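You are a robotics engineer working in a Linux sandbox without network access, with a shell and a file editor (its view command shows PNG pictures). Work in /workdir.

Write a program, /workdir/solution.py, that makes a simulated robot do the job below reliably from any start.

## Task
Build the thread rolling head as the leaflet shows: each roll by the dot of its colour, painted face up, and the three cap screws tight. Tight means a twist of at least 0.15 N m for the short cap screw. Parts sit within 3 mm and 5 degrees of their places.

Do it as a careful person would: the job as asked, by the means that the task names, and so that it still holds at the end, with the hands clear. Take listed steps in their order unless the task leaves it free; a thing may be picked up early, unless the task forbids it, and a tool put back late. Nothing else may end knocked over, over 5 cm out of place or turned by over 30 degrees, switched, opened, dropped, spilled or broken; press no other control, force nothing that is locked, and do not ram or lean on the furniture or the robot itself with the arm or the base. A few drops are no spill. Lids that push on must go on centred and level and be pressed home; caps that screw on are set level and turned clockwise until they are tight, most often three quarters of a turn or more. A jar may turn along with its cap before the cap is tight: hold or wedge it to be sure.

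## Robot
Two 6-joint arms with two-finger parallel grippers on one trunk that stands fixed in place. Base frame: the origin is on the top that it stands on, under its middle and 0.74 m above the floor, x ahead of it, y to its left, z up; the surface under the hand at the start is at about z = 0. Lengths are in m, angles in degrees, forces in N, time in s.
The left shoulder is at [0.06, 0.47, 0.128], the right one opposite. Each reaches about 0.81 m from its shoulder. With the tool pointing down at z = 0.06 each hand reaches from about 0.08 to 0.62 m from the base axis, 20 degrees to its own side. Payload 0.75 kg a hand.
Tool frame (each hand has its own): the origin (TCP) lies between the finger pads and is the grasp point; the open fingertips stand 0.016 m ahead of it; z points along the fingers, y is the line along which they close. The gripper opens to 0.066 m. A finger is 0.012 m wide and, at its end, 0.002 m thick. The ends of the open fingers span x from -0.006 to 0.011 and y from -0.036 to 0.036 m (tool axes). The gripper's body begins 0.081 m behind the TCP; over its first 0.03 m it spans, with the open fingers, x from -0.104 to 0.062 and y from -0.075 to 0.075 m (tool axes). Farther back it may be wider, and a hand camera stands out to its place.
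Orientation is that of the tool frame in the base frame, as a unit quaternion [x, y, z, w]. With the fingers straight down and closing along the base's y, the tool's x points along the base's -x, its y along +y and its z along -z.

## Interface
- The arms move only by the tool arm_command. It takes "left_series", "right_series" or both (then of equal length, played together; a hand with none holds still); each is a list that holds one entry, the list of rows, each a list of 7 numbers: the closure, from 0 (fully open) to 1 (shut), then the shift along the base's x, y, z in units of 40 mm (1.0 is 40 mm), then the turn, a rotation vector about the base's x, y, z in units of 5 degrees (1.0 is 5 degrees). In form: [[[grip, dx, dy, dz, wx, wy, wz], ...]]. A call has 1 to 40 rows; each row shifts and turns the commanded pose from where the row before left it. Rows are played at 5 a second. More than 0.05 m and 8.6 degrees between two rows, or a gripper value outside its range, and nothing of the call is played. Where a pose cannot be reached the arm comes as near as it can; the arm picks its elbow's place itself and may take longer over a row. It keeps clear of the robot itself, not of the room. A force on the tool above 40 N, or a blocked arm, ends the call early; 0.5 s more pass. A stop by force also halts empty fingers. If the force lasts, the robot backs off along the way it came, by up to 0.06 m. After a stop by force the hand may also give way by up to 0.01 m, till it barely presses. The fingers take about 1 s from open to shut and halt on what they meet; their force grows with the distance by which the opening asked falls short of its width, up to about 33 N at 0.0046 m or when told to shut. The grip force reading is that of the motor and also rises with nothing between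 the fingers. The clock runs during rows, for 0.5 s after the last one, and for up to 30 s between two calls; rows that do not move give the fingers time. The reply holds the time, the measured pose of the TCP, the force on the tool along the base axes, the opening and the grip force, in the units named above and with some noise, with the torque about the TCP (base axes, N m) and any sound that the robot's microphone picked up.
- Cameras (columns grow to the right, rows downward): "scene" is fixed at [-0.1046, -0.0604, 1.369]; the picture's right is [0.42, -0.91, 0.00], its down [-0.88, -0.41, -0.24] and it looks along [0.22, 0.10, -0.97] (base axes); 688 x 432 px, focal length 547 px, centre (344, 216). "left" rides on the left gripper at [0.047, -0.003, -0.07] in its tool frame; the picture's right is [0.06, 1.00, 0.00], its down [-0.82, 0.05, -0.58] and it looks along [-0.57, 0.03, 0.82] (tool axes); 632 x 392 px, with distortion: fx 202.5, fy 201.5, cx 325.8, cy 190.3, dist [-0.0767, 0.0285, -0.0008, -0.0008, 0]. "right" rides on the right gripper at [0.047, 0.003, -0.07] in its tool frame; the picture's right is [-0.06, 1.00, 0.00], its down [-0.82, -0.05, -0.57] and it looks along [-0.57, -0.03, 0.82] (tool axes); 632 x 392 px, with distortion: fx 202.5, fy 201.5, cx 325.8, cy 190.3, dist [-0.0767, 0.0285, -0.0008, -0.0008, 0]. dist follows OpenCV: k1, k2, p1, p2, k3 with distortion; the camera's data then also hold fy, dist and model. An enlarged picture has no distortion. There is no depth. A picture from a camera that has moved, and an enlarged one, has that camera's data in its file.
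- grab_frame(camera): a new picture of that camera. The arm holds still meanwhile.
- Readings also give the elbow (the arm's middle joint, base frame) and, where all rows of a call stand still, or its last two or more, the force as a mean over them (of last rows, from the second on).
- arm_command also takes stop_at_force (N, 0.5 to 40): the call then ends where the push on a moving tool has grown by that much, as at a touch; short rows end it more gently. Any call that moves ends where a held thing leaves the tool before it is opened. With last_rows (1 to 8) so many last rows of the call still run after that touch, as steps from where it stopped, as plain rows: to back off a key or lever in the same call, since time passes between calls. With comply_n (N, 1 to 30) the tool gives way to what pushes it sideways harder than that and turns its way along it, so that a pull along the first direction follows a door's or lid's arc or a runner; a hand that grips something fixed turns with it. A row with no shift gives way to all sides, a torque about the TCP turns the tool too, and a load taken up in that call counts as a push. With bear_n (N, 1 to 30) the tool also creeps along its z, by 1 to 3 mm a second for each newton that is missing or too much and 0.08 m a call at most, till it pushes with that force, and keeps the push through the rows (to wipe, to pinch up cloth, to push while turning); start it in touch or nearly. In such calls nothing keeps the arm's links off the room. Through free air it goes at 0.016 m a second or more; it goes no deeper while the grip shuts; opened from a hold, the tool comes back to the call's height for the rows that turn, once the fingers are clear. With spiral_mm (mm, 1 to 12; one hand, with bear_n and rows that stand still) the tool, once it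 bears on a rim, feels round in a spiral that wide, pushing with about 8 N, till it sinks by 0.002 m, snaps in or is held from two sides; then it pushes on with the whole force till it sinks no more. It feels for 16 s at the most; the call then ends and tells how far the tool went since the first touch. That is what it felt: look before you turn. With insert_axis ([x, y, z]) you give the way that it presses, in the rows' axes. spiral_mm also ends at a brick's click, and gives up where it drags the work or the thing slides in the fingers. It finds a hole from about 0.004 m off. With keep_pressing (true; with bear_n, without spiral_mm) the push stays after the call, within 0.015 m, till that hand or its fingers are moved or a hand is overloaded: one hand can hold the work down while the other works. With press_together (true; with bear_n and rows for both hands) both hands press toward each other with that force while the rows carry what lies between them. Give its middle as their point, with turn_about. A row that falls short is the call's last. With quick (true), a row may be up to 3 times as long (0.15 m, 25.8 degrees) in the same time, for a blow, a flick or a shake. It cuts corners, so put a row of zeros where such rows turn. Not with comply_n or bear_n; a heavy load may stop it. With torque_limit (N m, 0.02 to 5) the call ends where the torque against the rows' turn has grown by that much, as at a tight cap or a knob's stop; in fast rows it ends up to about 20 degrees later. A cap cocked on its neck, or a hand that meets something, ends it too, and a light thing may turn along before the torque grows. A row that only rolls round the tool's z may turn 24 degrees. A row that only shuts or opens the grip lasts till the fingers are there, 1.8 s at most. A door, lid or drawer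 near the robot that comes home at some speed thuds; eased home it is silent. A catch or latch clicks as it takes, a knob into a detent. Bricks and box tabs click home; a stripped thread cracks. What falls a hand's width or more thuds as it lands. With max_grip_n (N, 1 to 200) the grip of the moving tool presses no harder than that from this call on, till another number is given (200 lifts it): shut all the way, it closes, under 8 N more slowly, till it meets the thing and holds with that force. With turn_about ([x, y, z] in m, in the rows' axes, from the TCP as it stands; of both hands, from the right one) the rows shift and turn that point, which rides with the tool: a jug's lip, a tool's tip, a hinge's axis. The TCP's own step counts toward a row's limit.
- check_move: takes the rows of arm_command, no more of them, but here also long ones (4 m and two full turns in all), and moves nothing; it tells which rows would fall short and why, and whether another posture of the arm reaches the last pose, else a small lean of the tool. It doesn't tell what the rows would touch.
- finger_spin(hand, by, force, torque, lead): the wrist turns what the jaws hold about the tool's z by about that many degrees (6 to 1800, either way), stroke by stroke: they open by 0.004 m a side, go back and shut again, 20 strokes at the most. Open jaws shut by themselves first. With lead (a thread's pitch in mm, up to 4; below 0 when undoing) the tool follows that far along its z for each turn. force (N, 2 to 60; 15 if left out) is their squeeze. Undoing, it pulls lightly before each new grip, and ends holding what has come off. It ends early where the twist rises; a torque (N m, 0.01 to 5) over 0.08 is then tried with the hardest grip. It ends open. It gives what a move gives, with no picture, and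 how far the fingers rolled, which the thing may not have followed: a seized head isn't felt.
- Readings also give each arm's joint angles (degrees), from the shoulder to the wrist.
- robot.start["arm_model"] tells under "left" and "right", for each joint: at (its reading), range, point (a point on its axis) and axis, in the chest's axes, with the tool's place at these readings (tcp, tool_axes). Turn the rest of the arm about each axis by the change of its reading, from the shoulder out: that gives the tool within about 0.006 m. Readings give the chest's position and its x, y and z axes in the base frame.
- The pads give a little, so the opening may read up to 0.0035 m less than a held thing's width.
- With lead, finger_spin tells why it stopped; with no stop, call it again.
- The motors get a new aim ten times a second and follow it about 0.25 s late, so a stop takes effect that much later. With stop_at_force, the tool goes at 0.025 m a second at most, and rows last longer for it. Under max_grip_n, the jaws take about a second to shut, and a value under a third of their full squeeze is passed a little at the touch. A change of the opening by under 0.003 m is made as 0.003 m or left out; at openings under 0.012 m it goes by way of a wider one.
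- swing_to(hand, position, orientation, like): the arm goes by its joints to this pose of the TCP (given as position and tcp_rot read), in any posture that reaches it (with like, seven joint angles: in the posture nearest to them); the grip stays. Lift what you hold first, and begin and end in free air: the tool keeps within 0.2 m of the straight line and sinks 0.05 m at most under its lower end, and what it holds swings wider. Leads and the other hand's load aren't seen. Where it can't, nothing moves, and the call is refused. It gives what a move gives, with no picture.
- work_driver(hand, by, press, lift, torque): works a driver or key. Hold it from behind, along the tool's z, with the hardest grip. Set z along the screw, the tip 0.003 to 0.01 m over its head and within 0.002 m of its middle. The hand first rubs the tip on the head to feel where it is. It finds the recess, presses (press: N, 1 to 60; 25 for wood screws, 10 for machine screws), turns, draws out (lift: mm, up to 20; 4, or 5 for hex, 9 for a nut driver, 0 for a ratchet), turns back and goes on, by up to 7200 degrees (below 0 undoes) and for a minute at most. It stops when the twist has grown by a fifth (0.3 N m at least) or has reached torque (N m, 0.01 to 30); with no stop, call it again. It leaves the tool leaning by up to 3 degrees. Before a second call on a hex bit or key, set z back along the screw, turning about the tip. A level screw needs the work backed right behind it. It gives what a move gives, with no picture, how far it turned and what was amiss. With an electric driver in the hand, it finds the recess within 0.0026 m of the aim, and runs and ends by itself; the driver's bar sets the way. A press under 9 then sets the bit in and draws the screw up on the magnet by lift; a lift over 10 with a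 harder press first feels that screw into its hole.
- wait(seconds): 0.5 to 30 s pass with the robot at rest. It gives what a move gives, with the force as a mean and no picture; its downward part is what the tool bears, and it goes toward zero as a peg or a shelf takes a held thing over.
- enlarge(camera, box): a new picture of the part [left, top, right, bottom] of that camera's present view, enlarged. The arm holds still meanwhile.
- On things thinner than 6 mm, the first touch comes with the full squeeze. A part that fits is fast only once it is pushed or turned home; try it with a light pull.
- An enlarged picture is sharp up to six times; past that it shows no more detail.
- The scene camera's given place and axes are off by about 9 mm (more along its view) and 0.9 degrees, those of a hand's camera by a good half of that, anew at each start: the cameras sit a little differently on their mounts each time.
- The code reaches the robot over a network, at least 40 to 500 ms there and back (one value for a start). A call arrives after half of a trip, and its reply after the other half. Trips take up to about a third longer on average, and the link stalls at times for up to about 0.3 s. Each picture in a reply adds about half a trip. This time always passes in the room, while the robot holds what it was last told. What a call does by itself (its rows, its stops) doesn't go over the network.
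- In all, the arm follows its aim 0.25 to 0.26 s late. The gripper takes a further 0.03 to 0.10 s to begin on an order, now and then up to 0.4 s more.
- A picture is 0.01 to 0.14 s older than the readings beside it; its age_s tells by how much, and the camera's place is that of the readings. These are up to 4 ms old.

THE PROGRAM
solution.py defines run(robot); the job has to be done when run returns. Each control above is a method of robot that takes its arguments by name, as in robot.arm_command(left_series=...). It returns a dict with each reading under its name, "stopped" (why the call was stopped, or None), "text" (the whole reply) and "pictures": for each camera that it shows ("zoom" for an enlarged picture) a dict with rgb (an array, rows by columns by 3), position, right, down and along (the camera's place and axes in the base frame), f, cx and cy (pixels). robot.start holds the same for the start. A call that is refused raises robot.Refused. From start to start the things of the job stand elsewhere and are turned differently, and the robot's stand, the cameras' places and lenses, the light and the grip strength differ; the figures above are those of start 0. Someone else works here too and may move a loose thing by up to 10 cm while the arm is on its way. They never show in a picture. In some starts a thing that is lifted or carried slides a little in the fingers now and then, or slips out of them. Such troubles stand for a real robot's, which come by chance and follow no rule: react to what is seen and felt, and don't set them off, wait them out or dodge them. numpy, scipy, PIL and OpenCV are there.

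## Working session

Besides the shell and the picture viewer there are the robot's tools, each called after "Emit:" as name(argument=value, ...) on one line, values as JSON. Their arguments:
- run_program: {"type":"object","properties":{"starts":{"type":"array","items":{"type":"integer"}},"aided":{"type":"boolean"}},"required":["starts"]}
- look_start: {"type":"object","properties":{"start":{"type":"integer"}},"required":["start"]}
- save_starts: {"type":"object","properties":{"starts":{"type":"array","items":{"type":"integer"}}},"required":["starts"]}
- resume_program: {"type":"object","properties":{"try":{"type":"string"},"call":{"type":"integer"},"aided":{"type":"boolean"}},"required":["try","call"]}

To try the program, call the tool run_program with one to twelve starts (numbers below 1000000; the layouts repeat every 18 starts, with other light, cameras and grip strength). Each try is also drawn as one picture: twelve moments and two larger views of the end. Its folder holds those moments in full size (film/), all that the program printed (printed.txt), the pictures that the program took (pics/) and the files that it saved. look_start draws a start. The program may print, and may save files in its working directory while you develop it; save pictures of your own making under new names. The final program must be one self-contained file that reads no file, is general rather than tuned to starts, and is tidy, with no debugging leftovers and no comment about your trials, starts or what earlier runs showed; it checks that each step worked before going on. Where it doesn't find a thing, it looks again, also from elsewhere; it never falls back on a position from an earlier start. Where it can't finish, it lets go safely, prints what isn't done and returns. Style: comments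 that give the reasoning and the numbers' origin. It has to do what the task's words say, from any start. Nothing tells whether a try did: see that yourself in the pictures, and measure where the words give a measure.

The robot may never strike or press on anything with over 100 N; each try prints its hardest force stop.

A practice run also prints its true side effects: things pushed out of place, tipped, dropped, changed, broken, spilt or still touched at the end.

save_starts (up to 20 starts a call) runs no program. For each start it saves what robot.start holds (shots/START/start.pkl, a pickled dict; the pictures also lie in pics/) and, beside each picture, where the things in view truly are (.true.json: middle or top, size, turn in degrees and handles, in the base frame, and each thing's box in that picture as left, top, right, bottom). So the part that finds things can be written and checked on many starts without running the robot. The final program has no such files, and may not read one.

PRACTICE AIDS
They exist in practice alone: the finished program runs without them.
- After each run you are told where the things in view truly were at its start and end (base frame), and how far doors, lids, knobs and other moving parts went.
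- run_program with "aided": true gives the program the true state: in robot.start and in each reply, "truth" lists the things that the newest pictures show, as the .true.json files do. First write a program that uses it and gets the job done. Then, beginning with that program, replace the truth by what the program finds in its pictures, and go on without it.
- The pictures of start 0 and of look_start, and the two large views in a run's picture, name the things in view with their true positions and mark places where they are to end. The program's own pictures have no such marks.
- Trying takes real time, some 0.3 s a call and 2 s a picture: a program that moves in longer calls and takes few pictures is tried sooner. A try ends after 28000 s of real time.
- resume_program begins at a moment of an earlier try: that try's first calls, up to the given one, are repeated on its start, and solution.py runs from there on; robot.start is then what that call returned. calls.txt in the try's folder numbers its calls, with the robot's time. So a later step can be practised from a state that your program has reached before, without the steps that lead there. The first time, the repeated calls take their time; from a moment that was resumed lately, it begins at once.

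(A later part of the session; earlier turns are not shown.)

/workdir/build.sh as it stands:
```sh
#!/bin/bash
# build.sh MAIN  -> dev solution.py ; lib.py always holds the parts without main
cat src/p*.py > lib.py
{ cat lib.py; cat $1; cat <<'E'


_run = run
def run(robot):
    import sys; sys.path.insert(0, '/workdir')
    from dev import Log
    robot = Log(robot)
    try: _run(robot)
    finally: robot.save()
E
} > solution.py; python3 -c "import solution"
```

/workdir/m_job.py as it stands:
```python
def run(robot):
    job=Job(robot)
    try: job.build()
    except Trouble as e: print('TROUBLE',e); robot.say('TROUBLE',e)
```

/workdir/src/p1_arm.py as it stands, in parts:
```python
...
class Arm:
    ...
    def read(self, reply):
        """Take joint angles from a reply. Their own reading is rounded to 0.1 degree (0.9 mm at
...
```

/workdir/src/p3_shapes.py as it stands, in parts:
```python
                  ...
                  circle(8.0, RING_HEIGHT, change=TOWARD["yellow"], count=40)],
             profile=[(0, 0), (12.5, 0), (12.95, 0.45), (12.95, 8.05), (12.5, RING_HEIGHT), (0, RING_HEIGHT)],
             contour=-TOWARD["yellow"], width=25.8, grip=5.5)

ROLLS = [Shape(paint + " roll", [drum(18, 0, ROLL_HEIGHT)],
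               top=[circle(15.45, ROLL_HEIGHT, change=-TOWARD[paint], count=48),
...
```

View /workdir/start0/pics/000_scene.png

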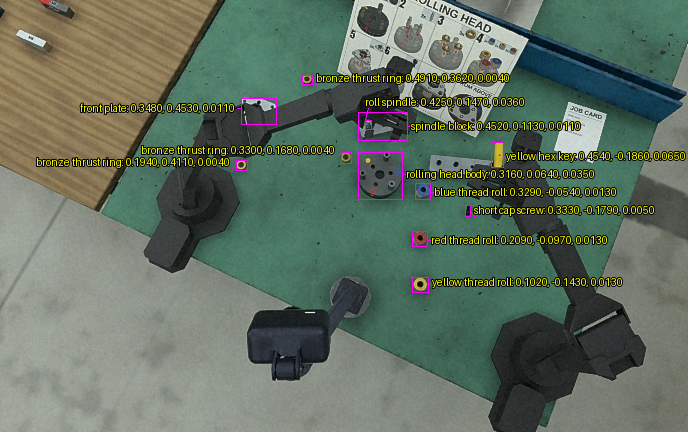

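```bash
cd /workdir && python3 - <<'E'
import re
s=open('src/p3_shapes.py').read()
old=s[s.index("             profile=[(0, 0), (12.5, 0), (12.95, 0.45)"):s.index("ROLLS = [")]
s=s.replace(old,"             width=25.8, grip=5.5)\n\n")
open('src/p3_shapes.py','w').write(s)
E
grep -n -A4 "^RING =" src/p3_shapes.py; ./build.sh m_job.py; ls runs | tail -8
```

```text
95:RING = Shape("ring", [drum(13, 0, RING_HEIGHT)],
96-             top=[circle(12.5, RING_HEIGHT, change=-TOWARD["yellow"], count=40),
97-                  circle(8.0, RING_HEIGHT, change=TOWARD["yellow"], count=40)],
98-             width=25.8, grip=5.5)
99-
012_start9
013_start9
014_start9
015_start0
015_start6
015_start8
015_start9
016_start6
```

Emit:
run_program(starts=[0,6,8,9,2,7], aided=true)

```text
start 0: the program ran to its end; ended at 663 s after 347 calls; force stops 0; side effects: none; picture: runs/017_start0/film.png
truly, at the start (base frame, m): rolling head body middle [0.316, 0.064, 0.035], turned -87.0 degrees; roll spindle middle [0.425, 0.147, 0.036], turned -51.0 degrees; bronze thrust ring middle [0.194, 0.411, 0.004], turned -166.0 degrees; red thread roll middle [0.209, -0.097, 0.013], turned 80.0 degrees; roll spindle middle [0.452, 0.113, 0.036], turned -51.0 degrees; bronze thrust ring middle [0.491, 0.362, 0.004], turned -26.0 degrees; yellow thread roll middle [0.102, -0.143, 0.013], turned 123.0 degrees; roll spindle middle [0.48, 0.078, 0.036], turned -51.0 degrees; bronze thrust ring middle [0.33, 0.168, 0.004], turned 162.0 degrees; blue thread roll middle [0.329, -0.054, 0.013], turned 168.0 degrees; front plate middle [0.348, 0.453, 0.011], turned -18.0 degrees; short cap screw middle [0.412, -0.061, 0.019], turned -71.0 degrees; short cap screw middle [0.426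, -0.103, 0.019], turned -71.0 degrees; short cap screw middle [0.333, -0.179, 0.005], turned -47.0 degrees; yellow hex key middle [0.454, -0.186, 0.065], turned 19.0 degrees; spindle block middle [0.452, 0.113, 0.011], turned -51.0 degrees
truly, at the end (base frame, m): rolling head body middle [0.316, 0.064, 0.035], turned -87.0 degrees; roll spindle middle [0.329, 0.089, 0.052], turned -25.0 degrees; bronze thrust ring middle [0.331, 0.04, 0.038], turned -119.0 degrees; red thread roll middle [0.288, 0.062, 0.056], turned 112.0 degrees; roll spindle middle [0.288, 0.062, 0.052], turned -56.0 degrees; yellow thread roll middle [0.329, 0.089, 0.056], turned 67.0 degrees; roll spindle middle [0.331, 0.04, 0.052], turned -131.0 degrees; bronze thrust ring middle [0.329, 0.089, 0.038], turned 151.0 degrees; blue thread roll middle [0.332, 0.04, 0.056], turned -144.0 degrees; front plate middle [0.323, 0.065, 0.08], turned -87.0 degrees; short cap screw middle [0.296, 0.024, 0.079], turned -55.0 degrees; short cap screw middle [0.361, 0.066, 0.079], turned 3.0 degrees; short cap screw middle [0.292, 0.104, 0.079], turned -142.0 degrees; spindle block middle [0.452, 0.113, 0.011], turned -51.0 degrees; screw block middle [0.433, -0.124, 0.028], turned -71.0 degrees; yellow hex key middle [0.454, -0.186, 0.065], turned 19.0 degrees
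TROUBLE the screw is not on the head

start 6: the program ran to its end; ended at 1098 s after 505 calls; force stops 0; side effects: none; picture: runs/017_start6/film.png
truly, at the start (base frame, m): rolling head body middle [0.292, 0.064, 0.035], turned -99.0 degrees; roll spindle middle [0.313, 0.288, 0.036], turned -73.0 degrees; bronze thrust ring middle [0.458, 0.205, 0.004], turned 76.0 degrees; red thread roll middle [0.177, 0.017, 0.013], turned -100.0 degrees; roll spindle middle [0.326, 0.246, 0.036], turned -73.0 degrees; bronze thrust ring middle [0.155, 0.181, 0.004], turned -17.0 degrees; yellow thread roll middle [0.286, -0.134, 0.013], turned 1.0 degrees; roll spindle middle [0.338, 0.204, 0.036], turned -73.0 degrees; bronze thrust ring middle [0.215, 0.334, 0.004], turned -51.0 degrees; blue thread roll middle [0.264, -0.061, 0.013], turned -19.0 degrees; front plate middle [0.467, 0.382, 0.011], turned -70.0 degrees; short cap screw middle [0.427, -0.014, 0.005], turned -1.0 degrees; short cap screw middle [0.37, -0.108, 0.019], turned -90.0 degrees; short cap screw middle [0.535, -0.08, 0.005], turned -107.0 degrees; yellow hex key middle [0.37, -0.196, 0.065], turned 0.0 degrees; screw block middle [0.37, -0.13, 0.028], turned -90.0 degrees
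truly, at the end (base frame, m): rolling head body middle [0.288, 0.066, 0.035], turned -104.0 degrees; roll spindle middle [0.261, 0.072, 0.052], turned -166.0 degrees; bronze thrust ring middle [0.308, 0.086, 0.038], turned 58.0 degrees; red thread roll middle [0.262, 0.072, 0.056], turned -114.0 degrees; roll spindle middle [0.308, 0.086, 0.052], turned -117.0 degrees; yellow thread roll middle [0.307, 0.085, 0.056], turned -57.0 degrees; roll spindle middle [0.297, 0.038, 0.052], turned -59.0 degrees; bronze thrust ring middle [0.297, 0.038, 0.038], turned -17.0 degrees; blue thread roll middle [0.297, 0.038, 0.056], turned 27.0 degrees; front plate middle [0.296, 0.064, 0.08], turned -104.0 degrees; short cap screw middle [0.332, 0.055, 0.071], turned -102.0 degrees; short cap screw middle [0.257, 0.033, 0.071], turned 4.0 degrees; short cap screw middle [0.276, 0.109, 0.071], turned -4.0 degrees; yellow hex key middle [0.37, -0.196, 0.065], turned 0.0 degrees; spindle block middle [0.326, 0.246, 0.011], turned -73.0 degrees

start 8: the program ran to its end; ended at 960 s after 424 calls; force stops 0; side effects: none; picture: runs/017_start8/film.png
truly, at the start (base frame, m): rolling head body middle [0.375, 0.054, 0.035], turned 117.0 degrees; roll spindle middle [0.282, 0.311, 0.036], turned -74.0 degrees; bronze thrust ring middle [0.17, 0.026, 0.004], turned -39.0 degrees; red thread roll middle [0.142, -0.052, 0.013], turned 137.0 degrees; roll spindle middle [0.294, 0.268, 0.036], turned -74.0 degrees; bronze thrust ring middle [0.367, 0.278, 0.004], turned 151.0 degrees; yellow thread roll middle [0.278, -0.246, 0.013], turned 97.0 degrees; roll spindle middle [0.306, 0.226, 0.036], turned -74.0 degrees; bronze thrust ring middle [0.429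, 0.236, 0.004], turned 63.0 degrees; blue thread roll middle [0.239, 0.0, 0.013], turned -63.0 degrees; front plate middle [0.446, 0.388, 0.011], turned -162.0 degrees; short cap screw middle [0.244, -0.078, 0.005], turned -128.0 degrees; short cap screw middle [0.293, -0.155, 0.005], turned 155.0 degrees; yellow hex key middle [0.37, -0.196, 0.065], turned 0.0 degrees; spindle block middle [0.294, 0.268, 0.011], turned -74.0 degrees; screw block middle [0.37, -0.13, 0.028], turned -90.0 degrees
truly, at the end (base frame, m): rolling head body middle [0.375, 0.069, 0.035], turned 123.0 degrees; roll spindle middle [0.35, 0.082, 0.052], turned -147.0 degrees; bronze thrust ring middle [0.376, 0.041, 0.038], turned -67.0 degrees; red thread roll middle [0.399, 0.084, 0.056], turned -100.0 degrees; roll spindle middle [0.399, 0.084, 0.052], turned -118.0 degrees; bronze thrust ring middle [0.399, 0.084, 0.038], turned 108.0 degrees; yellow thread roll middle [0.376, 0.041, 0.056], turned -170.0 degrees; roll spindle middle [0.376, 0.041, 0.052], turned -61.0 degrees; blue thread roll middle [0.35, 0.082, 0.056], turned 45.0 degrees; front plate middle [0.383, 0.065, 0.08], turned -118.0 degrees; short cap screw middle [0.373, 0.114, 0.079], turned 48.0 degrees; short cap screw middle [0.337, 0.045, 0.071], turned -143.0 degrees; short cap screw middle [0.415, 0.048, 0.079], turned -89.0 degrees; screw block middle [0.37, -0.13, 0.028], turned -90.0 degrees; yellow hex key middle [0.37, -0.196, 0.065], turned 0.0 degrees; spindle block middle [0.294, 0.268, 0.011], turned -74.0 degrees
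TROUBLE the head is not where it was

start 9: the program ran to its end; ended at 516 s after 261 calls; force stops 0; side effects: none; picture: runs/017_start9/film.png
truly, at the start (base frame, m): rolling head body middle [0.261, -0.01, 0.035], turned -81.0 degrees; roll spindle middle [0.403, 0.169, 0.036], turned -108.0 degrees; bronze thrust ring middle [0.269, 0.146, 0.004], turned -113.0 degrees; red thread roll middle [0.309, -0.315, 0.013], turned 10.0 degrees; roll spindle middle [0.39, 0.127, 0.036], turned -108.0 degrees; bronze thrust ring middle [0.401, 0.362, 0.004], turned -9.0 degrees; yellow thread roll middle [0.101, -0.27, 0.013], turned -14.0 degrees; roll spindle middle [0.376, 0.085, 0.036], turned -108.0 degrees; bronze thrust ring middle [0.237, 0.402, 0.004], turned 147.0 degrees; blue thread roll middle [0.154, 0.018, 0.013], turned -98.0 degrees; front plate middle [0.053, 0.312, 0.011], turned -86.0 degrees; short cap screw middle [0.202, -0.109, 0.005], turned -166.0 degrees; short cap screw middle [0.36, -0.121, 0.005], turned 149.0 degrees; short cap screw middle [0.314, -0.228, 0.005], turned -73.0 degrees; yellow hex key middle [0.423, -0.161, 0.065], turned 1.0 degrees; spindle block middle [0.39, 0.127, 0.011], turned -108.0 degrees
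truly, at the end (base frame, m): rolling head body middle [0.261, -0.01, 0.035], turned -81.0 degrees; roll spindle middle [0.279, -0.032, 0.052], turned -112.0 degrees; bronze thrust ring middle [0.271, 0.016, 0.038], turned -126.0 degrees; red thread roll middle [0.234, -0.015, 0.056], turned 64.0 degrees; roll spindle middle [0.234, -0.015, 0.052], turned -111.0 degrees; bronze thrust ring middle [0.233, -0.015, 0.038], turned -29.0 degrees; yellow thread roll middle [0.27, 0.015, 0.056], turned 128.0 degrees; roll spindle middle [0.271, 0.015, 0.052], turned -66.0 degrees; bronze thrust ring middle [0.278, -0.032, 0.038], turned -128.0 degrees; blue thread roll middle [0.279, -0.032, 0.056], turned 151.0 degrees; front plate middle [0.131, 0.14, 0.011], turned -14.0 degrees; short cap screw middle [0.202, -0.109, 0.005], turned -166.0 degrees; short cap screw middle [0.36, -0.121, 0.005], turned 149.0 degrees; short cap screw middle [0.314, -0.228, 0.005], turned -73.0 degrees; spindle block middle [0.39, 0.127, 0.011], turned -108.0 degrees; screw block middle [0.421, -0.095, 0.028], turned -89.0 degrees
TROUBLE the left arm was stopped: stopped in row 14 (left hand): the held thing left the tool; the commanded pose is now the measured one

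start 2: the program ran to its end; ended at 994 s after 509 calls; force stops 0; side effects: none; picture: runs/017_start2/film.png
truly, at the start (base frame, m): rolling head body middle [0.176, 0.084, 0.035], turned -132.0 degrees; roll spindle middle [0.317, 0.24, 0.036], turned -102.0 degrees; bronze thrust ring middle [0.255, 0.496, 0.004], turned -108.0 degrees; red thread roll middle [0.128, -0.227, 0.013], turned 156.0 degrees; roll spindle middle [0.308, 0.197, 0.036], turned -102.0 degrees; bronze thrust ring middle [0.385, 0.301, 0.004], turned -57.0 degrees; yellow thread roll middle [0.333, -0.298, 0.013], turned -156.0 degrees; roll spindle middle [0.299, 0.154, 0.036], turned -102.0 degrees; bronze thrust ring middle [0.141, 0.281, 0.004], turned 177.0 degrees; blue thread roll middle [0.135, -0.066, 0.013], turned -24.0 degrees; front plate middle [0.435, 0.403, 0.011], turned -31.0 degrees; short cap screw middle [0.174, -0.128, 0.005], turned 80.0 degrees; short cap screw middle [0.279, -0.097, 0.005], turned -92.0 degrees; short cap screw middle [0.319, -0.146, 0.005], turned -58.0 degrees; yellow hex key middle [0.373, -0.1, 0.065], turned 1.0 degrees; spindle block middle [0.308, 0.197, 0.011], turned -102.0 degrees
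truly, at the end (base frame, m): rolling head body middle [0.189, 0.078, 0.035], turned -130.0 degrees; roll spindle middle [0.184, 0.05, 0.052], turned -71.0 degrees; bronze thrust ring middle [0.184, 0.05, 0.038], turned -134.0 degrees; red thread roll middle [0.167, 0.096, 0.056], turned 55.0 degrees; roll spindle middle [0.167, 0.096, 0.052], turned -160.0 degrees; bronze thrust ring middle [0.215, 0.088, 0.038], turned -97.0 degrees; yellow thread roll middle [0.215, 0.088, 0.056], turned -122.0 degrees; roll spindle middle [0.215, 0.088, 0.052], turned -115.0 degrees; blue thread roll middle [0.184, 0.051, 0.056], turned 11.0 degrees; front plate middle [0.19, 0.085, 0.08], turned -10.0 degrees; short cap screw middle [0.223, 0.049, 0.071], turned -34.0 degrees; short cap screw middle [0.197, 0.122, 0.071], turned -88.0 degrees; short cap screw middle [0.143, 0.06, 0.081], turned 50.0 degrees; spindle block middle [0.308, 0.197, 0.011], turned -102.0 degrees; screw block middle [0.373, -0.034, 0.028], turned -89.0 degrees; yellow hex key middle [0.373, -0.1, 0.065], turned 1.0 degrees
TROUBLE the screw is not on the head

start 7: the program ran to its end; ended at 486 s after 264 calls; force stops 0; side effects: none; picture: runs/017_start7/film.png
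truly, at the start (base frame, m): rolling head body middle [0.139, 0.272, 0.035], turned 140.0 degrees; roll spindle middle [0.384, 0.113, 0.036], turned -83.0 degrees; bronze thrust ring middle [0.201, 0.134, 0.004], turned 175.0 degrees; red thread roll middle [0.115, -0.202, 0.013], turned -95.0 degrees; roll spindle middle [0.389, 0.07, 0.036], turned -83.0 degrees; bronze thrust ring middle [0.244, 0.064, 0.004], turned -152.0 degrees; yellow thread roll middle [0.144, -0.262, 0.013], turned 93.0 degrees; roll spindle middle [0.395, 0.026, 0.036], turned -83.0 degrees; bronze thrust ring middle [0.243, -0.012, 0.004], turned -11.0 degrees; blue thread roll middle [0.247, -0.127, 0.013], turned -80.0 degrees; front plate middle [0.333, 0.275, 0.011], turned -44.0 degrees; short cap screw middle [0.197, -0.121, 0.005], turned -39.0 degrees; short cap screw middle [0.383, -0.189, 0.005], turned 0.0 degrees; short cap screw middle [0.247, -0.248, 0.005], turned 29.0 degrees; yellow hex key middle [0.32, -0.246, 0.065], turned 0.0 degrees; spindle block middle [0.389, 0.07, 0.011], turned -83.0 degrees
truly, at the end (base frame, m): rolling head body middle [0.139, 0.272, 0.035], turned 140.0 degrees; roll spindle middle [0.149, 0.245, 0.052], turned -24.0 degrees; red thread roll middle [0.156, 0.293, 0.056], turned -118.0 degrees; roll spindle middle [0.157, 0.293, 0.052], turned -36.0 degrees; bronze thrust ring middle [0.112, 0.276, 0.038], turned -161.0 degrees; yellow thread roll middle [0.144, -0.262, 0.013], turned 93.0 degrees; roll spindle middle [0.112, 0.277, 0.052], turned 140.0 degrees; bronze thrust ring middle [0.149, 0.245, 0.038], turned 56.0 degrees; blue thread roll middle [0.212, -0.076, 0.013], turned -92.0 degrees; front plate middle [0.333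, 0.275, 0.011], turned -44.0 degrees; short cap screw middle [0.197, -0.121, 0.005], turned -39.0 degrees; short cap screw middle [0.383, -0.189, 0.005], turned 0.0 degrees; short cap screw middle [0.247, -0.248, 0.005], turned 29.0 degrees; screw block middle [0.32, -0.18, 0.028], turned -90.0 degrees; spindle block middle [0.389, 0.07, 0.011], turned -83.0 degrees; yellow hex key middle [0.32, -0.246, 0.065], turned 0.0 degrees
TROUBLE the left arm was stopped: stopped in row 5 (left hand): the held thing left the tool; the commanded pose is now the measured one
```

```bash
cd /workdir && awk '/add screw/{f=1} f' runs/017_start6/say.txt | grep -v "trim\|  head\|  plate" | cut -c1-210
```

```text
[265 511s] add screw 2 right 4.43 [ 374.1 -104.6   19.6] lean 7.5
[268 521s]   look screw [(np.float64(1.0), np.float64(0.65)), (np.float64(1.0), np.float64(0.65))] [0.9 0.5 0.7] 0.39
[272 530s]     down [ 0.9  0.2 -1. ] [51.6 30.3 82.5 -5.  68.  98.1]
[273 532s]   shut 11.7 33.3 [0.2 1.3 2.4]
[276 539s]   load 0.83 0.68 grip [0.3 0.3 0.4] foot [-0.1 -0.   0.5] [ 0.4 -1.  -4.4]
[278 542s]   load 0.89 0.68 grip [-0.   0.1 -0.1] foot [ 0.  -0.  -0.1] [ 0.1  0.1 -0.4]
[280 547s]   lower to 14.0 [-0.4  0.2 14.8] [0.2 1.4 1.2] 11.7
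[281 549s]   lower to 6.0 [-0.3 -0.6  8.9] [-0.3 -3.   4.9] 11.7
[282 551s]   lower to 5.0 [-0.3 -0.8  9. ] [-2.3 -6.9  0.4] 11.7
[286 557s]   inspect screw 0.88 0.64 [0.1 0.5 0.6] [-0.  -0.1 -0. ]
[286 557s] add screw 0 right 11.14 [431.8  -8.6   6.1] lean 60.0
[288 560s]   look screw [(np.float64(0.89), np.float64(0.94)), (np.float64(0.89), np.float64(0.94))] [-0.4 -1.7  0.5] 1.54
[292 570s]     down [-1.2  0.3 -0.8] [ 49.4  37.6  75.9   6.9  46.5 -12. ]
[293 571s]   shut 12.0 32.5 [1.4 0.2 0.9]
[296 579s]   load 0.93 0.7 grip [0.2 0.3 0.2] foot [0.1 0.  0.2] [ 0.  -0.2  0.7]
[299 584s]   load 0.88 0.72 grip [0.  0.  0.1] foot [-0.  -0.   0.1] [ 0.  -0.   0.1]
[301 589s]   lower to 14.0 [-1.4 -0.4 12.9] [-2.7 -3.4  1.3] 12.0
[302 591s]   lower to 6.0 [-0.4  0.2  9.9] [ 0.  -2.4  4.2] 12.0
[303 593s]   lower to 5.0 [-0.4  0.2  9.9] [-6.3 -8.6  3.9] 11.7
[307 599s]   inspect screw 0.8 0.62 [-0.2  0.4  0.4] [-0.1  0.1 -0. ]
[307 599s] hand over screw right 20.25 [539.8 -73.5   6.1] [230.2 -89.8   4. ]
[309 605s]   look screw [(np.float64(0.9), np.float64(0.92)), (np.float64(0.9), np.float64(0.92))] [ 0.4 -1.8 -0.7] 0.85
[315 617s]     down [1.3 0.8 0.9] [40.4 53.  46.2 -4.7 65.9 25.7]
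[316 619s]   shut 11.7 33.1 [-0.7 -0.2  0.3]
[319 625s]   load 0.98 0.67 grip [ 0.2  0.3 -1. ] foot [ 0.1  0.5 -1.5] [0.  1.2 0.5]
[321 630s]   lower to -2.0 [-0.4  1.9 -0.6] [-1.3 -1.2  8.9] 11.7
[323 635s] add screw 1 left 11.8 [239.6 -78.1   6.1] lean 52.5
[326 646s]   look screw [(np.float64(0.91), np.float64(0.94)), (np.float64(0.91), np.float64(0.94))] [0.8 0.6 0. ] 1.54
[332 658s]     down [-1.6 -0.4 -1.5] [-62.2  44.9  64.8 -29.8  64.5  84.8]
[333 660s]   shut 11.7 32.4 [-0.9  0.   1.9]
[336 669s]   load 0.84 0.66 grip [ 0.8 -0.1  0. ] foot [0.8 0.1 0. ] [-0.  -0.1 -0.6]
[338 672s]   load 0.84 0.66 grip [-0.1  0.1  0.4] foot [-0.3 -0.   0.2] [ 0.  -0.5  0.2]
[343 681s]   lower to 14.0 [-0.6 -0.4 12.6] [-2.   0.8  1.1] 11.7
[344 683s]   lower to 6.0 [0.8 0.3 8.3] [ 4.  -1.5  6.5] 11.7
[345 685s]   lower to 5.0 [0.6 0.2 8.3] [-1.3  2.6  4.8] 11.7
[349 691s]   inspect screw 0.83 0.65 [-0.3 -0.1  0.3] [-0.   0.1 -0. ]
[352 696s]   inspect screw 0.91 0.65 [ 0.3 -0.3  0.3] [-0.  -0.2  0. ]
[358 708s]     down [ 1.1  1.1 -4.6] [-55.7  30.1  71.1  -1.4  78.8   1.9]
[362 718s]   stroke [0.5 0.7 2.6] 10.7 10.4 317.18 height 7.25 3.0 [-2.6  3.5 -0.2] [-0.9  1.3  1.9] False [[0.336, 0.056, 0.078], [0.263, 0.029, 0.079], [0.276, 0.106, 0.079]]
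[367 732s]   stroke [-0.5  0.  -1.9] 11.7 11.7 317.38 height 6.14 3.0 [ 0.5  0.9 -7. ] [ 1.9 -1.  -3.1] False [[0.336, 0.056, 0.077], [0.263, 0.029, 0.079], [0.277, 0.106, 0.079]]
[372 745s]   stroke [0.1 1.1 0.1] 12.0 12.0 317.51 height 5.04 2.0 [-2.9  3.7  0.2] [-0.6  1.  -0.7] False [[0.336, 0.056, 0.076], [0.263, 0.029, 0.079], [0.276, 0.106, 0.079]]
[377 758s]   stroke [ 0.6 -0.1  0.2] 10.4 10.4 317.18 height 3.94 4.0 [ 1.1 -1.3 -0.1] [ 0.5  0.2 -0.7] False [[0.336, 0.056, 0.075], [0.263, 0.029, 0.079], [0.276, 0.106, 0.079]]
[382 772s]   stroke [ 1.3 -1.4 -0.9] 11.4 11.4 317.32 height 2.84 1.0 [ 1.4 -2.3 -5.2] [ 2.6 -1.3 -1.5] False [[0.337, 0.056, 0.074], [0.263, 0.029, 0.079], [0.277, 0.106, 0.079]]
[388 792s]   stroke [0.8 0.  1.5] 11.7 11.7 317.11 height 1.74 4.0 [-1.3  1.6 -0.4] [0.4 0.  0.6] False [[0.337, 0.056, 0.072], [0.263, 0.029, 0.079], [0.277, 0.106, 0.079]]
[394 812s]   stroke [ 0.3  0.1 -1.1] 12.0 12.2 316.81 height 0.64 16.0 [ 2.  -4.   1.4] [ 0.7 -0.  -2.2] False [[0.337, 0.056, 0.071], [0.263, 0.029, 0.079], [0.277, 0.106, 0.079]]
[398 820s] STOP stopped in row 4 (left hand): the torque grew by the amount asked; the commanded pose is now the measured one [] [ -55.8   30.2   71.7   -1.5   77.9 -146.4] [-55.8  30.2  71.7  -1.6  77.8 160. ]
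[398 820s]   stroke [ 0.7 -0.  -0.9] 11.4 12.0 11.6 height 0.6 -6.0 [-0.7  1.1  0.4] [ 0.8  0.1 -0.7] True [[0.337, 0.056, 0.071], [0.263, 0.029, 0.079], [0.277, 0.106, 0.079]]
[399 822s]     held -4.0 -146.61
[404 830s]   inspect screw 1.0 0.65 [ 0.1 -0.2  0.2] [ 0.1 -0.  -0. ]
[407 833s]   inspect screw 0.86 0.66 [ 0.3 -0.3  0.3] [-0.1 -0.1  0. ]
[413 845s]     down [ 0.1  0.6 -1.2] [-58.9  15.7  93.3  -1.1  70.9   1.1]
[417 855s]   stroke [-0.  -0.1  0.6] 10.4 10.4 318.27 height 7.2 3.0 [ 1.5 -2.1 -4.7] [ 0.4 -0.3 -0.2] False [[0.337, 0.056, 0.071], [0.263, 0.029, 0.079], [0.277, 0.106, 0.078]]
[421 867s]   stroke [ 0.7 -0.5  1. ] 11.4 10.4 318.18 height 6.09 8.0 [ 1.1 -2.1 -3.1] [0.  0.  0.4] False [[0.337, 0.056, 0.071], [0.263, 0.029, 0.079], [0.277, 0.106, 0.077]]
[425 878s]   stroke [ 0.7 -0.1  0.8] 11.7 10.4 318.6 height 4.99 3.0 [ 1.  -4.1  0.2] [ 0.1 -0.   0.1] False [[0.337, 0.056, 0.071], [0.263, 0.029, 0.079], [0.277, 0.106, 0.076]]
[430 892s]   stroke [ 0.7 -0.1  0.5] 11.7 10.4 318.23 height 3.88 4.0 [ 1.7 -4.7 -8.2] [ 1.  -0.7 -0.7] False [[0.337, 0.056, 0.071], [0.263, 0.029, 0.079], [0.277, 0.106, 0.075]]
[434 903s]   stroke [ 1.  -0.5 -0.2] 11.7 11.7 318.79 height 2.78 -2.0 [ 0. -1.  0.] [ 0.4 -0.2 -1. ] False [[0.337, 0.056, 0.071], [0.263, 0.029, 0.079], [0.277, 0.106, 0.074]]
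[439 920s]   stroke [1.  0.3 0.4] 12.0 12.0 318.49 height 1.67 2.0 [ 0.8 -1.2 -1.2] [ 0.3 -0.2 -0.7] False [[0.337, 0.056, 0.071], [0.263, 0.029, 0.079], [0.277, 0.106, 0.072]]
[445 942s]   stroke [0.  1.2 0.3] 10.4 10.9 316.53 height 0.57 31.0 [-1.4  0.4 -1.3] [-0.7  0.6 -0.8] False [[0.337, 0.056, 0.071], [0.263, 0.029, 0.079], [0.277, 0.106, 0.071]]
[451 962s] STOP stopped in row 1 (left hand): the torque grew by the amount asked; the commanded pose is now the measured one [] [-58.3  16.1  94.1  -2.3  69.5 156. ] [-58.5  16.2  94.2  -2.   69.6 160. ]
[451 962s]   stroke [ 0.4  0.9 -0.7] 11.7 10.7 314.6 height -0.52 0.0 [ 1.7 -2.2  0.7] [0.4 0.1 0.1] True [[0.337, 0.056, 0.071], [0.263, 0.029, 0.079], [0.277, 0.106, 0.071]]
[452 964s]     held 6.0 155.77
[457 971s]   inspect screw 1.0 0.66 [ 0.2 -0.3  0.7] [ 0.1 -0.2 -0. ]
[460 974s]   inspect screw 0.89 0.65 [ 0.2 -0.4  0.2] [-0.1 -0.1 -0. ]
[465 985s]     down [-0.5 -0.5 -0.4] [-64.9  27.6  74.7  -1.4  77.8   1.3]
[469 995s]   stroke [-0.4 -1.1  1.1] 10.4 10.4 318.23 height 7.14 2.0 [ 2.1 -2.8  0.3] [0.3 0.1 0.1] False [[0.336, 0.056, 0.071], [0.263, 0.03, 0.078], [0.277, 0.106, 0.071]]
[474 1008s]   stroke [-1.   0.9 -1.1] 12.0 11.7 318.56 height 6.04 5.0 [ 1.4 -1.7 -4.4] [-0.4  0.7 -1.8] False [[0.336, 0.056, 0.071], [0.263, 0.03, 0.077], [0.277, 0.106, 0.071]]
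[478 1018s]   stroke [-0.4 -0.2 -0.3] 12.2 12.0 318.27 height 4.93 -1.0 [ 0.8 -2.5 -0.4] [-0.2  0.5 -1.2] False [[0.336, 0.056, 0.071], [0.263, 0.03, 0.076], [0.277, 0.107, 0.071]]
[482 1029s]   stroke [-0.6  0.2  0.4] 10.4 10.4 318.3 height 3.83 1.0 [ 0.8 -2.6  1. ] [ 0.1  0.6 -0.6] False [[0.336, 0.056, 0.071], [0.263, 0.03, 0.074], [0.277, 0.107, 0.071]]
[486 1040s]   stroke [-0.8  1.1  0.5] 11.7 10.7 318.59 height 2.72 0.0 [ 1.9 -3.7  0.1] [-1.1  1.6 -0.4] False [[0.336, 0.056, 0.071], [0.263, 0.03, 0.073], [0.277, 0.107, 0.071]]
[492 1061s]   stroke [-0.7  0.2  0.1] 10.7 10.4 318.21 height 1.61 2.0 [-0.8  0.7 -9.8] [ 0.1 -0.2 -0.8] False [[0.335, 0.056, 0.071], [0.262, 0.031, 0.072], [0.277, 0.107, 0.071]]
[498 1083s] STOP stopped in row 1 (left hand): the held thing left the tool; the commanded pose is now the measured one [] [-64.8  27.6  75.7  -1.1  75.9 159.7] [-65.2  27.7  75.5  -1.1  76.6 160. ]
[498 1083s]   stroke [-0.2 -0.5  0.5] 10.9 0.0 318.67 height 0.51 1.0 [ 0.8 -2.2  0.7] [ 1.9 -1.3  0.3] True [[0.332, 0.055, 0.071], [0.257, 0.033, 0.071], [0.276, 0.109, 0.071]]
[499 1085s]     held -3.0 159.68
[504 1093s]   inspect screw 0.97 0.67 [ 0.1 -0.2  0.5] [-0.  -0.1  0. ]
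```

View /workdir/runs/017_start6/film.png

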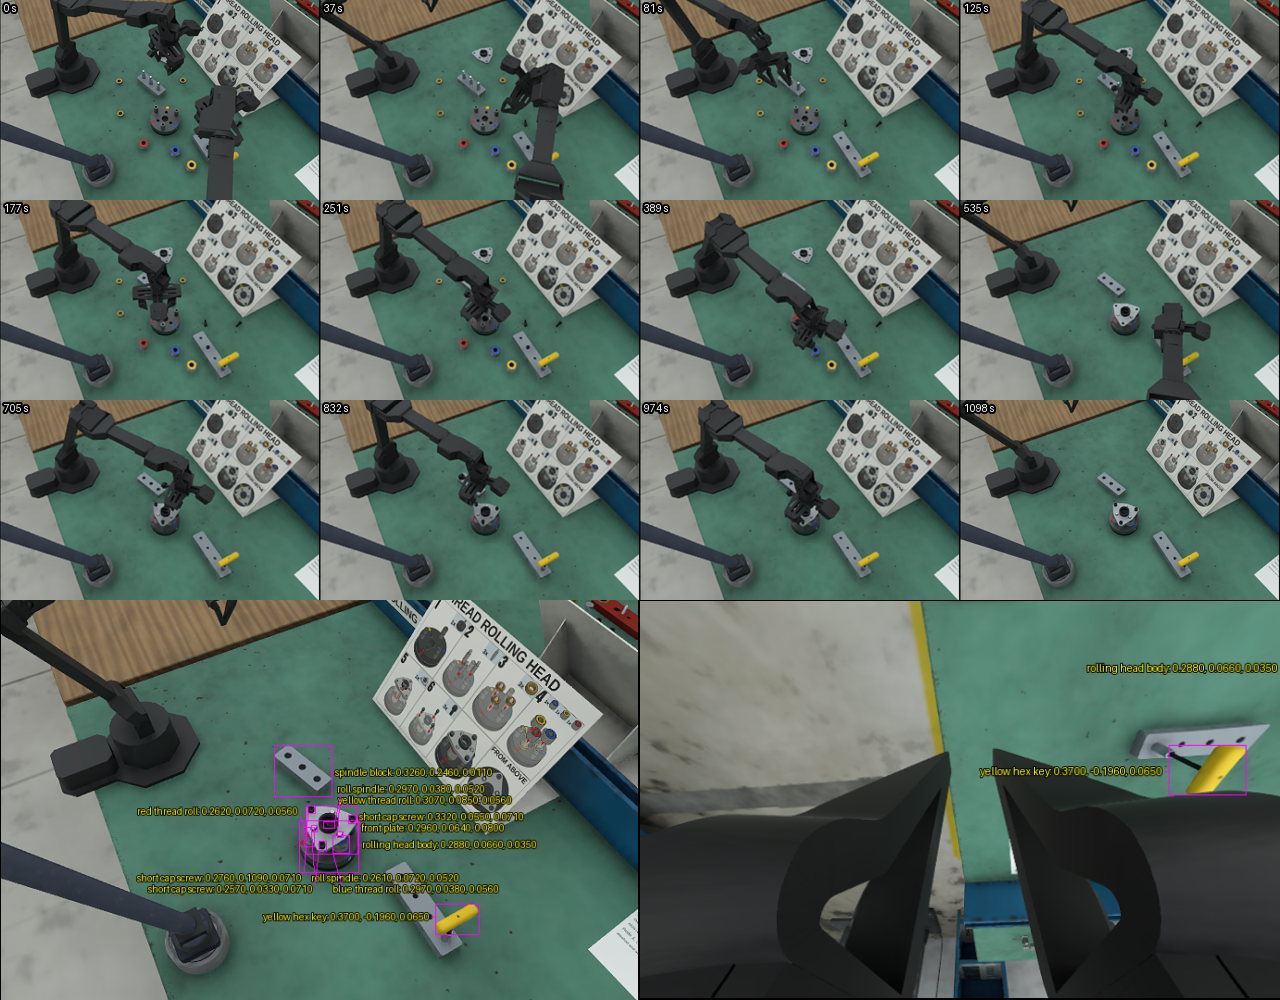

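```bash
cd /workdir && for s in 0 8 2; do echo == $s; awk '/add screw/{f=1} f' runs/017_start$s/say.txt | grep -v "trim\|  head\|  plate\|  load\|  look\|down \[\|  shut" | sed 's/\[\[.*//' | cut -c1-150 | tail -n 42; tail -n 4 runs/017_start$s/say.txt | cut -c1-200; done
```

```text
== 0
[262 501s] add screw 2 right 4.64 [404.1 -67.9  20.3] lean 7.5
[278 537s]   lower to 14.0 [ 2.4  3.  24.5] [ 1.9  3.1 14.2] 12.0
[278 537s] CAUGHT screw
[285 549s]   lower to 14.0 [ 2.5  5.7 23.2] [ 1.7  2.6 15.3] 12.0
[285 549s] CAUGHT screw
[293 562s]   lower to 14.0 [-0.1 -0.  14.4] [0.5 0.3 1.7] 12.0
[294 564s]   lower to 6.0 [ 0.6  0.8 10.2] [-0.3 -1.5  9.9] 12.0
[295 567s]   lower to 5.0 [ 0.7  0.8 10.4] [-0.4 -1.6  6.8] 12.0
[299 572s]   inspect screw 0.87 0.62 [0.4 0.6 0.4] [-0.5  0.6  0. ]
[299 572s] add screw 0 right 7.83 [ 417.7 -109.6   20.3] lean 22.5
[319 608s]   lower to 14.0 [-0.3  0.  15.1] [3.  6.6 0. ] 12.3
[320 610s]   lower to 6.0 [-0.4 -1.1  8.2] [-2.3 -4.   6.6] 12.0
[321 612s]   lower to 5.0 [-0.4 -1.1  8.3] [ -6.1 -10.1   1.8] 12.0
[325 618s]   inspect screw 0.83 0.66 [0.2 0.5 0.1] [-0.2  0.5  0. ]
[325 618s] add screw 1 right 12.13 [ 324.8 -184.2    6.1] lean 45.0
[341 652s]   lower to 14.0 [ 0.1  0.8 14.1] [-0.4 -1.1  0.9] 11.8
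[342 655s]   lower to 6.0 [0.8 1.9 7.8] [0.  0.4 6.2] 11.8
[343 657s]   lower to 5.0 [1.1 1.4 7.8] [ 2.5  6.4 -0.5] 11.8
[347 662s]   inspect screw 0.33 0.66 [ 1.1 -1.5  1. ] [ 0.1 -0.4  0. ]
[347 662s] TROUBLE the screw is not on the head
[343 657s]   lower to 5.0 [1.1 1.4 7.8] [ 2.5  6.4 -0.5] 11.8
[347 662s]   plate 0.84 0.74 [ 0.9 -0.6 69. ] -0.21 [-0.2  0.2 -0.1]
[347 662s]   inspect screw 0.33 0.66 [ 1.1 -1.5  1. ] [ 0.1 -0.4  0. ]
[347 662s] TROUBLE the screw is not on the head
== 8
[275 584s] add screw 2 left 10.61 [246.3 -78.9   6.1] lean 45.0
[291 622s]   lower to 14.0 [ 0.4  0.2 14.2] [ 0.2 -0.8  1.8] 12.2
[292 624s]   lower to 6.0 [0.1 0.8 7.9] [0.3 1.6 5.1] 12.2
[293 626s]   lower to 5.0 [0.1 0.7 7.8] [0.1 1.1 5.8] 12.2
[297 632s]   inspect screw 0.85 0.66 [ 0.1  0.1 -0. ] [-0.  0. -0.]
[297 632s] hand over screw right 18.21 [ 294.5 -154.5    6.1] [289.8 -49.8   4. ]
[310 673s]   lower to -2.0 [-0.9  1.3 -0.4] [0.2 0.2 6.5] 12.2
[312 678s] add screw 1 right 10.43 [279.1 -38.8   6.1] lean 52.5
[327 714s]   lower to 14.0 [ 0.6  0.  14.8] [1.5 1.  1.5] 11.9
[328 717s]   lower to 6.0 [-0.6 -0.1  8. ] [-4.4 -7.7  5.4] 11.9
[329 719s]   lower to 5.0 [-0.6 -0.2  8.1] [-8.  -9.3  3.6] 11.9
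[333 725s]   inspect screw 0.82 0.66 [-0.3 -0.8 -0.2] [ 1.2 -0.  -0. ]
[333 725s] hand over screw right 14.79 [ 463.1 -104.6    6.1] [289.8  49.8   4. ]
[345 755s]   lower to -2.0 [ 0.4 -1.3  1.1] [-1.5 -1.6  3.7] 12.2
[347 760s] add screw 0 right 11.18 [280.4  38.7   6.1] lean 52.5
[364 795s]   lower to 14.0 [-0.8 -0.2 10.4] [1.8 0.4 0.6] 11.9
[365 798s]   lower to 6.0 [-0.2 -0.3  9.2] [-3.1 -6.9  2.7] 11.9
[366 800s]   lower to 5.0 [-0.2 -0.1  9.2] [-4.3 -7.1  4.8] 11.9
[370 806s]   inspect screw 0.86 0.65 [-0.  -0.3  0.1] [-0.1 -0.1 -0. ]
[374 817s]   inspect screw 0.86 0.65 [0.1 0.5 0. ] [ 0.  -0.1 -0. ]
[382 837s]   stroke [-0.7 -0.2 -0.1] 11.9 11.9 318.29 height 6.91 3.0 [0.1 0.  0.5] [-0.4  0.4 -0.4] False 
[387 852s]   stroke [-0.2 -0.9 -0.2] 10.5 10.5 317.63 height 5.8 5.0 [ 0.3 -0.9 -5.4] [ 1.5 -1.4 -0.4] False 
[392 866s]   stroke [ 0.1 -0.8  0.1] 11.6 10.5 317.72 height 4.7 -2.0 [-0.4  0.  -1.1] [-0.  -0.7 -0.6] False 
[397 880s]   stroke [0.7 0.2 0.2] 11.6 10.5 317.96 height 3.6 2.0 [ 0.2  0.3 -3.3] [-0.3 -0.2 -0.7] False 
[402 896s]   stroke [ 0.4 -0.3  0.3] 11.6 10.5 317.69 height 2.49 1.0 [ 1.9 -1.7 -3. ] [ 0.1 -0.7 -0.7] False 
[408 915s]   stroke [ 0.3 -1.4  0.5] 11.9 10.5 317.8 height 1.39 0.0 [ 0.2 -1.1  0.2] [-0.2 -0.3 -0.7] False 
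[414 937s]   stroke [-0.3  0.2 -0.9] 11.9 11.9 317.73 height 0.29 -1.0 [-2.2  1.9 -7.9] [-0.8 -0.1 -2. ] False 
[418 950s] STOP stopped in row 19 (left hand): the held thing left the tool; the commanded pose is now the measured one [] [-57.3  31.3  69.8   0.9  7
[418 950s]   stroke [-0.3 -1.2  0.3] 11.9 0.0 141.0 height -0.2 1.0 [-1.4  2.5  1.8] [-2.7 -2.   0.3] True 
[419 952s]     held 2.0 -18.91
[424 959s] TROUBLE the head is not where it was
[418 950s]   stroke [-0.3 -1.2  0.3] 11.9 0.0 141.0 height -0.2 1.0 [-1.4  2.5  1.8] [-2.7 -2.   0.3] True [[0.373, 0.114, 0.079], [0.337, 0.045, 0.071], [0.415, 0.048, 0.079]]
[419 952s]     held 2.0 -18.91
[424 959s]   head 0.45 0.33 [ 1.2 -7.4 -0.1] [-0.   0.  -0.5]
[424 959s] TROUBLE the head is not where it was
== 2
[347 630s]   lower to 5.0 [-0.2 -0.4 10.1] [-2.5 -4.3  4. ] 12.2
[351 636s]   inspect screw 0.8 0.62 [-0.6 -0.1  0.4] [-0.1 -0.1 -0. ]
[351 636s] hand over screw right 28.07 [ 316.2 -152.     6.1] [270.2 -49.8   4. ]
[364 666s]   lower to -2.0 [0.1 0.9 0.2] [-0.2  0.6  3.1] 11.8
[366 670s] add screw 2 left 11.7 [280.  -39.1   6.1] lean 45.0
[382 709s]   lower to 14.0 [ 1.  -0.4 15.1] [ 1.  -0.5  4.1] 12.0
[383 711s]   lower to 6.0 [ 0.1 -2.3 14.7] [-0.9  3.6 13.8] 12.0
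[384 713s]   lower to 5.0 [ 0.1 -3.5 14.8] [ 1.1  1.5 13.8] 12.0
[384 713s] CAUGHT screw
[392 726s]   lower to 14.0 [ 0.2 -0.4 16.3] [1.4 0.7 9.1] 12.0
[393 728s]   lower to 6.0 [ 0.  -1.5 15.9] [-0.2  4.  15.6] 12.0
[394 731s]   lower to 5.0 [-3.1 -2.9 14.9] [-1.8  2.1 15.5] 12.0
[394 731s] CAUGHT screw
[402 745s]   lower to 14.0 [-1.5 -1.2 18. ] [-0.8  0.1  8.5] 11.8
[403 747s]   lower to 6.0 [-3.8 -1.8  8.2] [-0.8  1.   6.6] 11.8
[404 749s]   lower to 5.0 [-3.9 -1.9  8. ] [-3.4  3.3  5. ] 11.8
[408 754s]   inspect screw 0.53 0.66 [0.  0.5 3.3] [-0.2  0.  -0. ]
[411 760s]   inspect screw 0.8 0.62 [-0.   0.1 -0.6] [-0.2 -0.1  0. ]
[418 775s]   stroke [ 0.2 -0.4 -1. ] 12.2 12.2 319.21 height 6.32 2.0 [ 0.1 -0.1 -1.4] [ 0.  -0.3 -2.3] False 
[422 785s]   stroke [ 0.5 -0.7 -0.8] 12.2 12.0 319.57 height 5.21 2.0 [ 0.9 -1.5 -0.5] [ 0.5 -0.5 -1.8] False 
[428 798s]   stroke [ 1.  -0.3 -0.5] 11.6 11.6 319.06 height 4.1 3.0 [ 1.6 -2.6 -1.4] [ 0.3 -0.2 -1.3] False 
[432 809s]   stroke [0.4 0.3 0.2] 12.0 12.0 319.19 height 3.0 2.0 [ 0.9 -2.  -1.2] [-0.1  0.2 -0.7] False 
[437 825s]   stroke [-0.3  1.2  0.3] 12.2 12.2 319.43 height 1.89 6.0 [ 0.7 -0.4 -0.8] [-0.6  0.8 -0.5] False 
[442 841s]   stroke [-0.2  1.   1. ] 10.6 10.6 319.83 height 0.78 -1.0 [ 0.1 -1.4 -0.7] [-0.5  0.9  0.5] False 
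[447 862s] STOP stopped in row 40 (left hand): the held thing left the tool; the commanded pose is now the measured one [] [-68.7  23.1  83.2   3.   7
[447 862s]   stroke [-0.8  0.5  0.6] 12.0 0.0 311.37 height -0.3 -1.0 [ 1.4 -1.5  0.5] [ 4.7 -0.4  1.8] True 
[448 863s]     held 2.0 151.78
[453 870s]   inspect screw 1.0 0.39 [ 0.   0.1 -0.3] [-0.1  0.  -0. ]
[456 872s]   inspect screw 0.8 0.65 [ 0.2 -0.1 -0.2] [ 0.  -0.1 -0. ]
[464 890s]   stroke [ 0.2 -0.  -0.6] 12.0 12.0 319.61 height 6.71 -2.0 [ 0.6 -3.1 -1. ] [-0.  -0.1 -1.2] False 
[468 900s]   stroke [0.3 0.9 0.3] 12.2 12.2 319.63 height 5.6 -3.0 [ 0.7 -1.6 -0.3] [-0.5  0.9 -0.6] False 
[474 914s]   stroke [-0.1 -2.1  0.7] 10.6 10.4 319.38 height 4.49 3.0 [ 1.9 -2.4 -1.6] [ 1.4 -1.4 -0.2] False 
[479 926s]   stroke [-0.3  0.3 -0.5] 12.0 12.0 319.29 height 3.38 2.0 [ 0.7 -2.6 -3.1] [-0.2  0.4 -1.8] False 
[483 936s]   stroke [ 0.3  1.3 -0. ] 12.2 12.2 319.67 height 2.27 2.0 [ 0.  -0.6 -0.9] [-0.8  0.8 -0.6] False 
[489 955s]   stroke [ 0.9 -0.5  0.2] 10.4 10.4 319.39 height 1.17 -1.0 [ 1.1 -1.6 -0.8] [ 0.4 -0.7 -0.7] False 
[496 974s]   stroke [ 0.6  0.4 -0.9] 12.0 11.0 318.51 height 0.06 2.0 [-1.6  0.4  3.4] [-0.2  0.2 -1. ] False 
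[500 984s] STOP stopped in row 11 (left hand): the held thing left the tool; the commanded pose is now the measured one [] [-70.1   8.2 105.3   3.2  6
[500 984s]   stroke [0.1 0.3 1.2] 11.8 0.0 77.19 height -0.21 -1.0 [0.  0.  0.4] [-7.6 -3.9  1.7] True 
[501 985s]     held -1.0 -83.01
[506 991s]   inspect screw 1.0 0.65 [ 0.2 -0.   0.2] [ 0.1 -0.1  0. ]
[509 994s]   inspect screw 0.29 0.65 [-0.1 -0.3 -2. ] [0.2 0.  0. ]
[509 994s] TROUBLE the screw is not on the head
[509 994s]   head 1.0 0.25 [-0.1 -0.  -0. ] [-0.   0.  -0.1]
[509 994s]   plate 0.71 0.66 [ 0.2 -0.1 69.1] 0.48 [ 0.  -0.  -0.2]
[509 994s]   inspect screw 0.29 0.65 [-0.1 -0.3 -2. ] [0.2 0.  0. ]
[509 994s] TROUBLE the screw is not on the head
```

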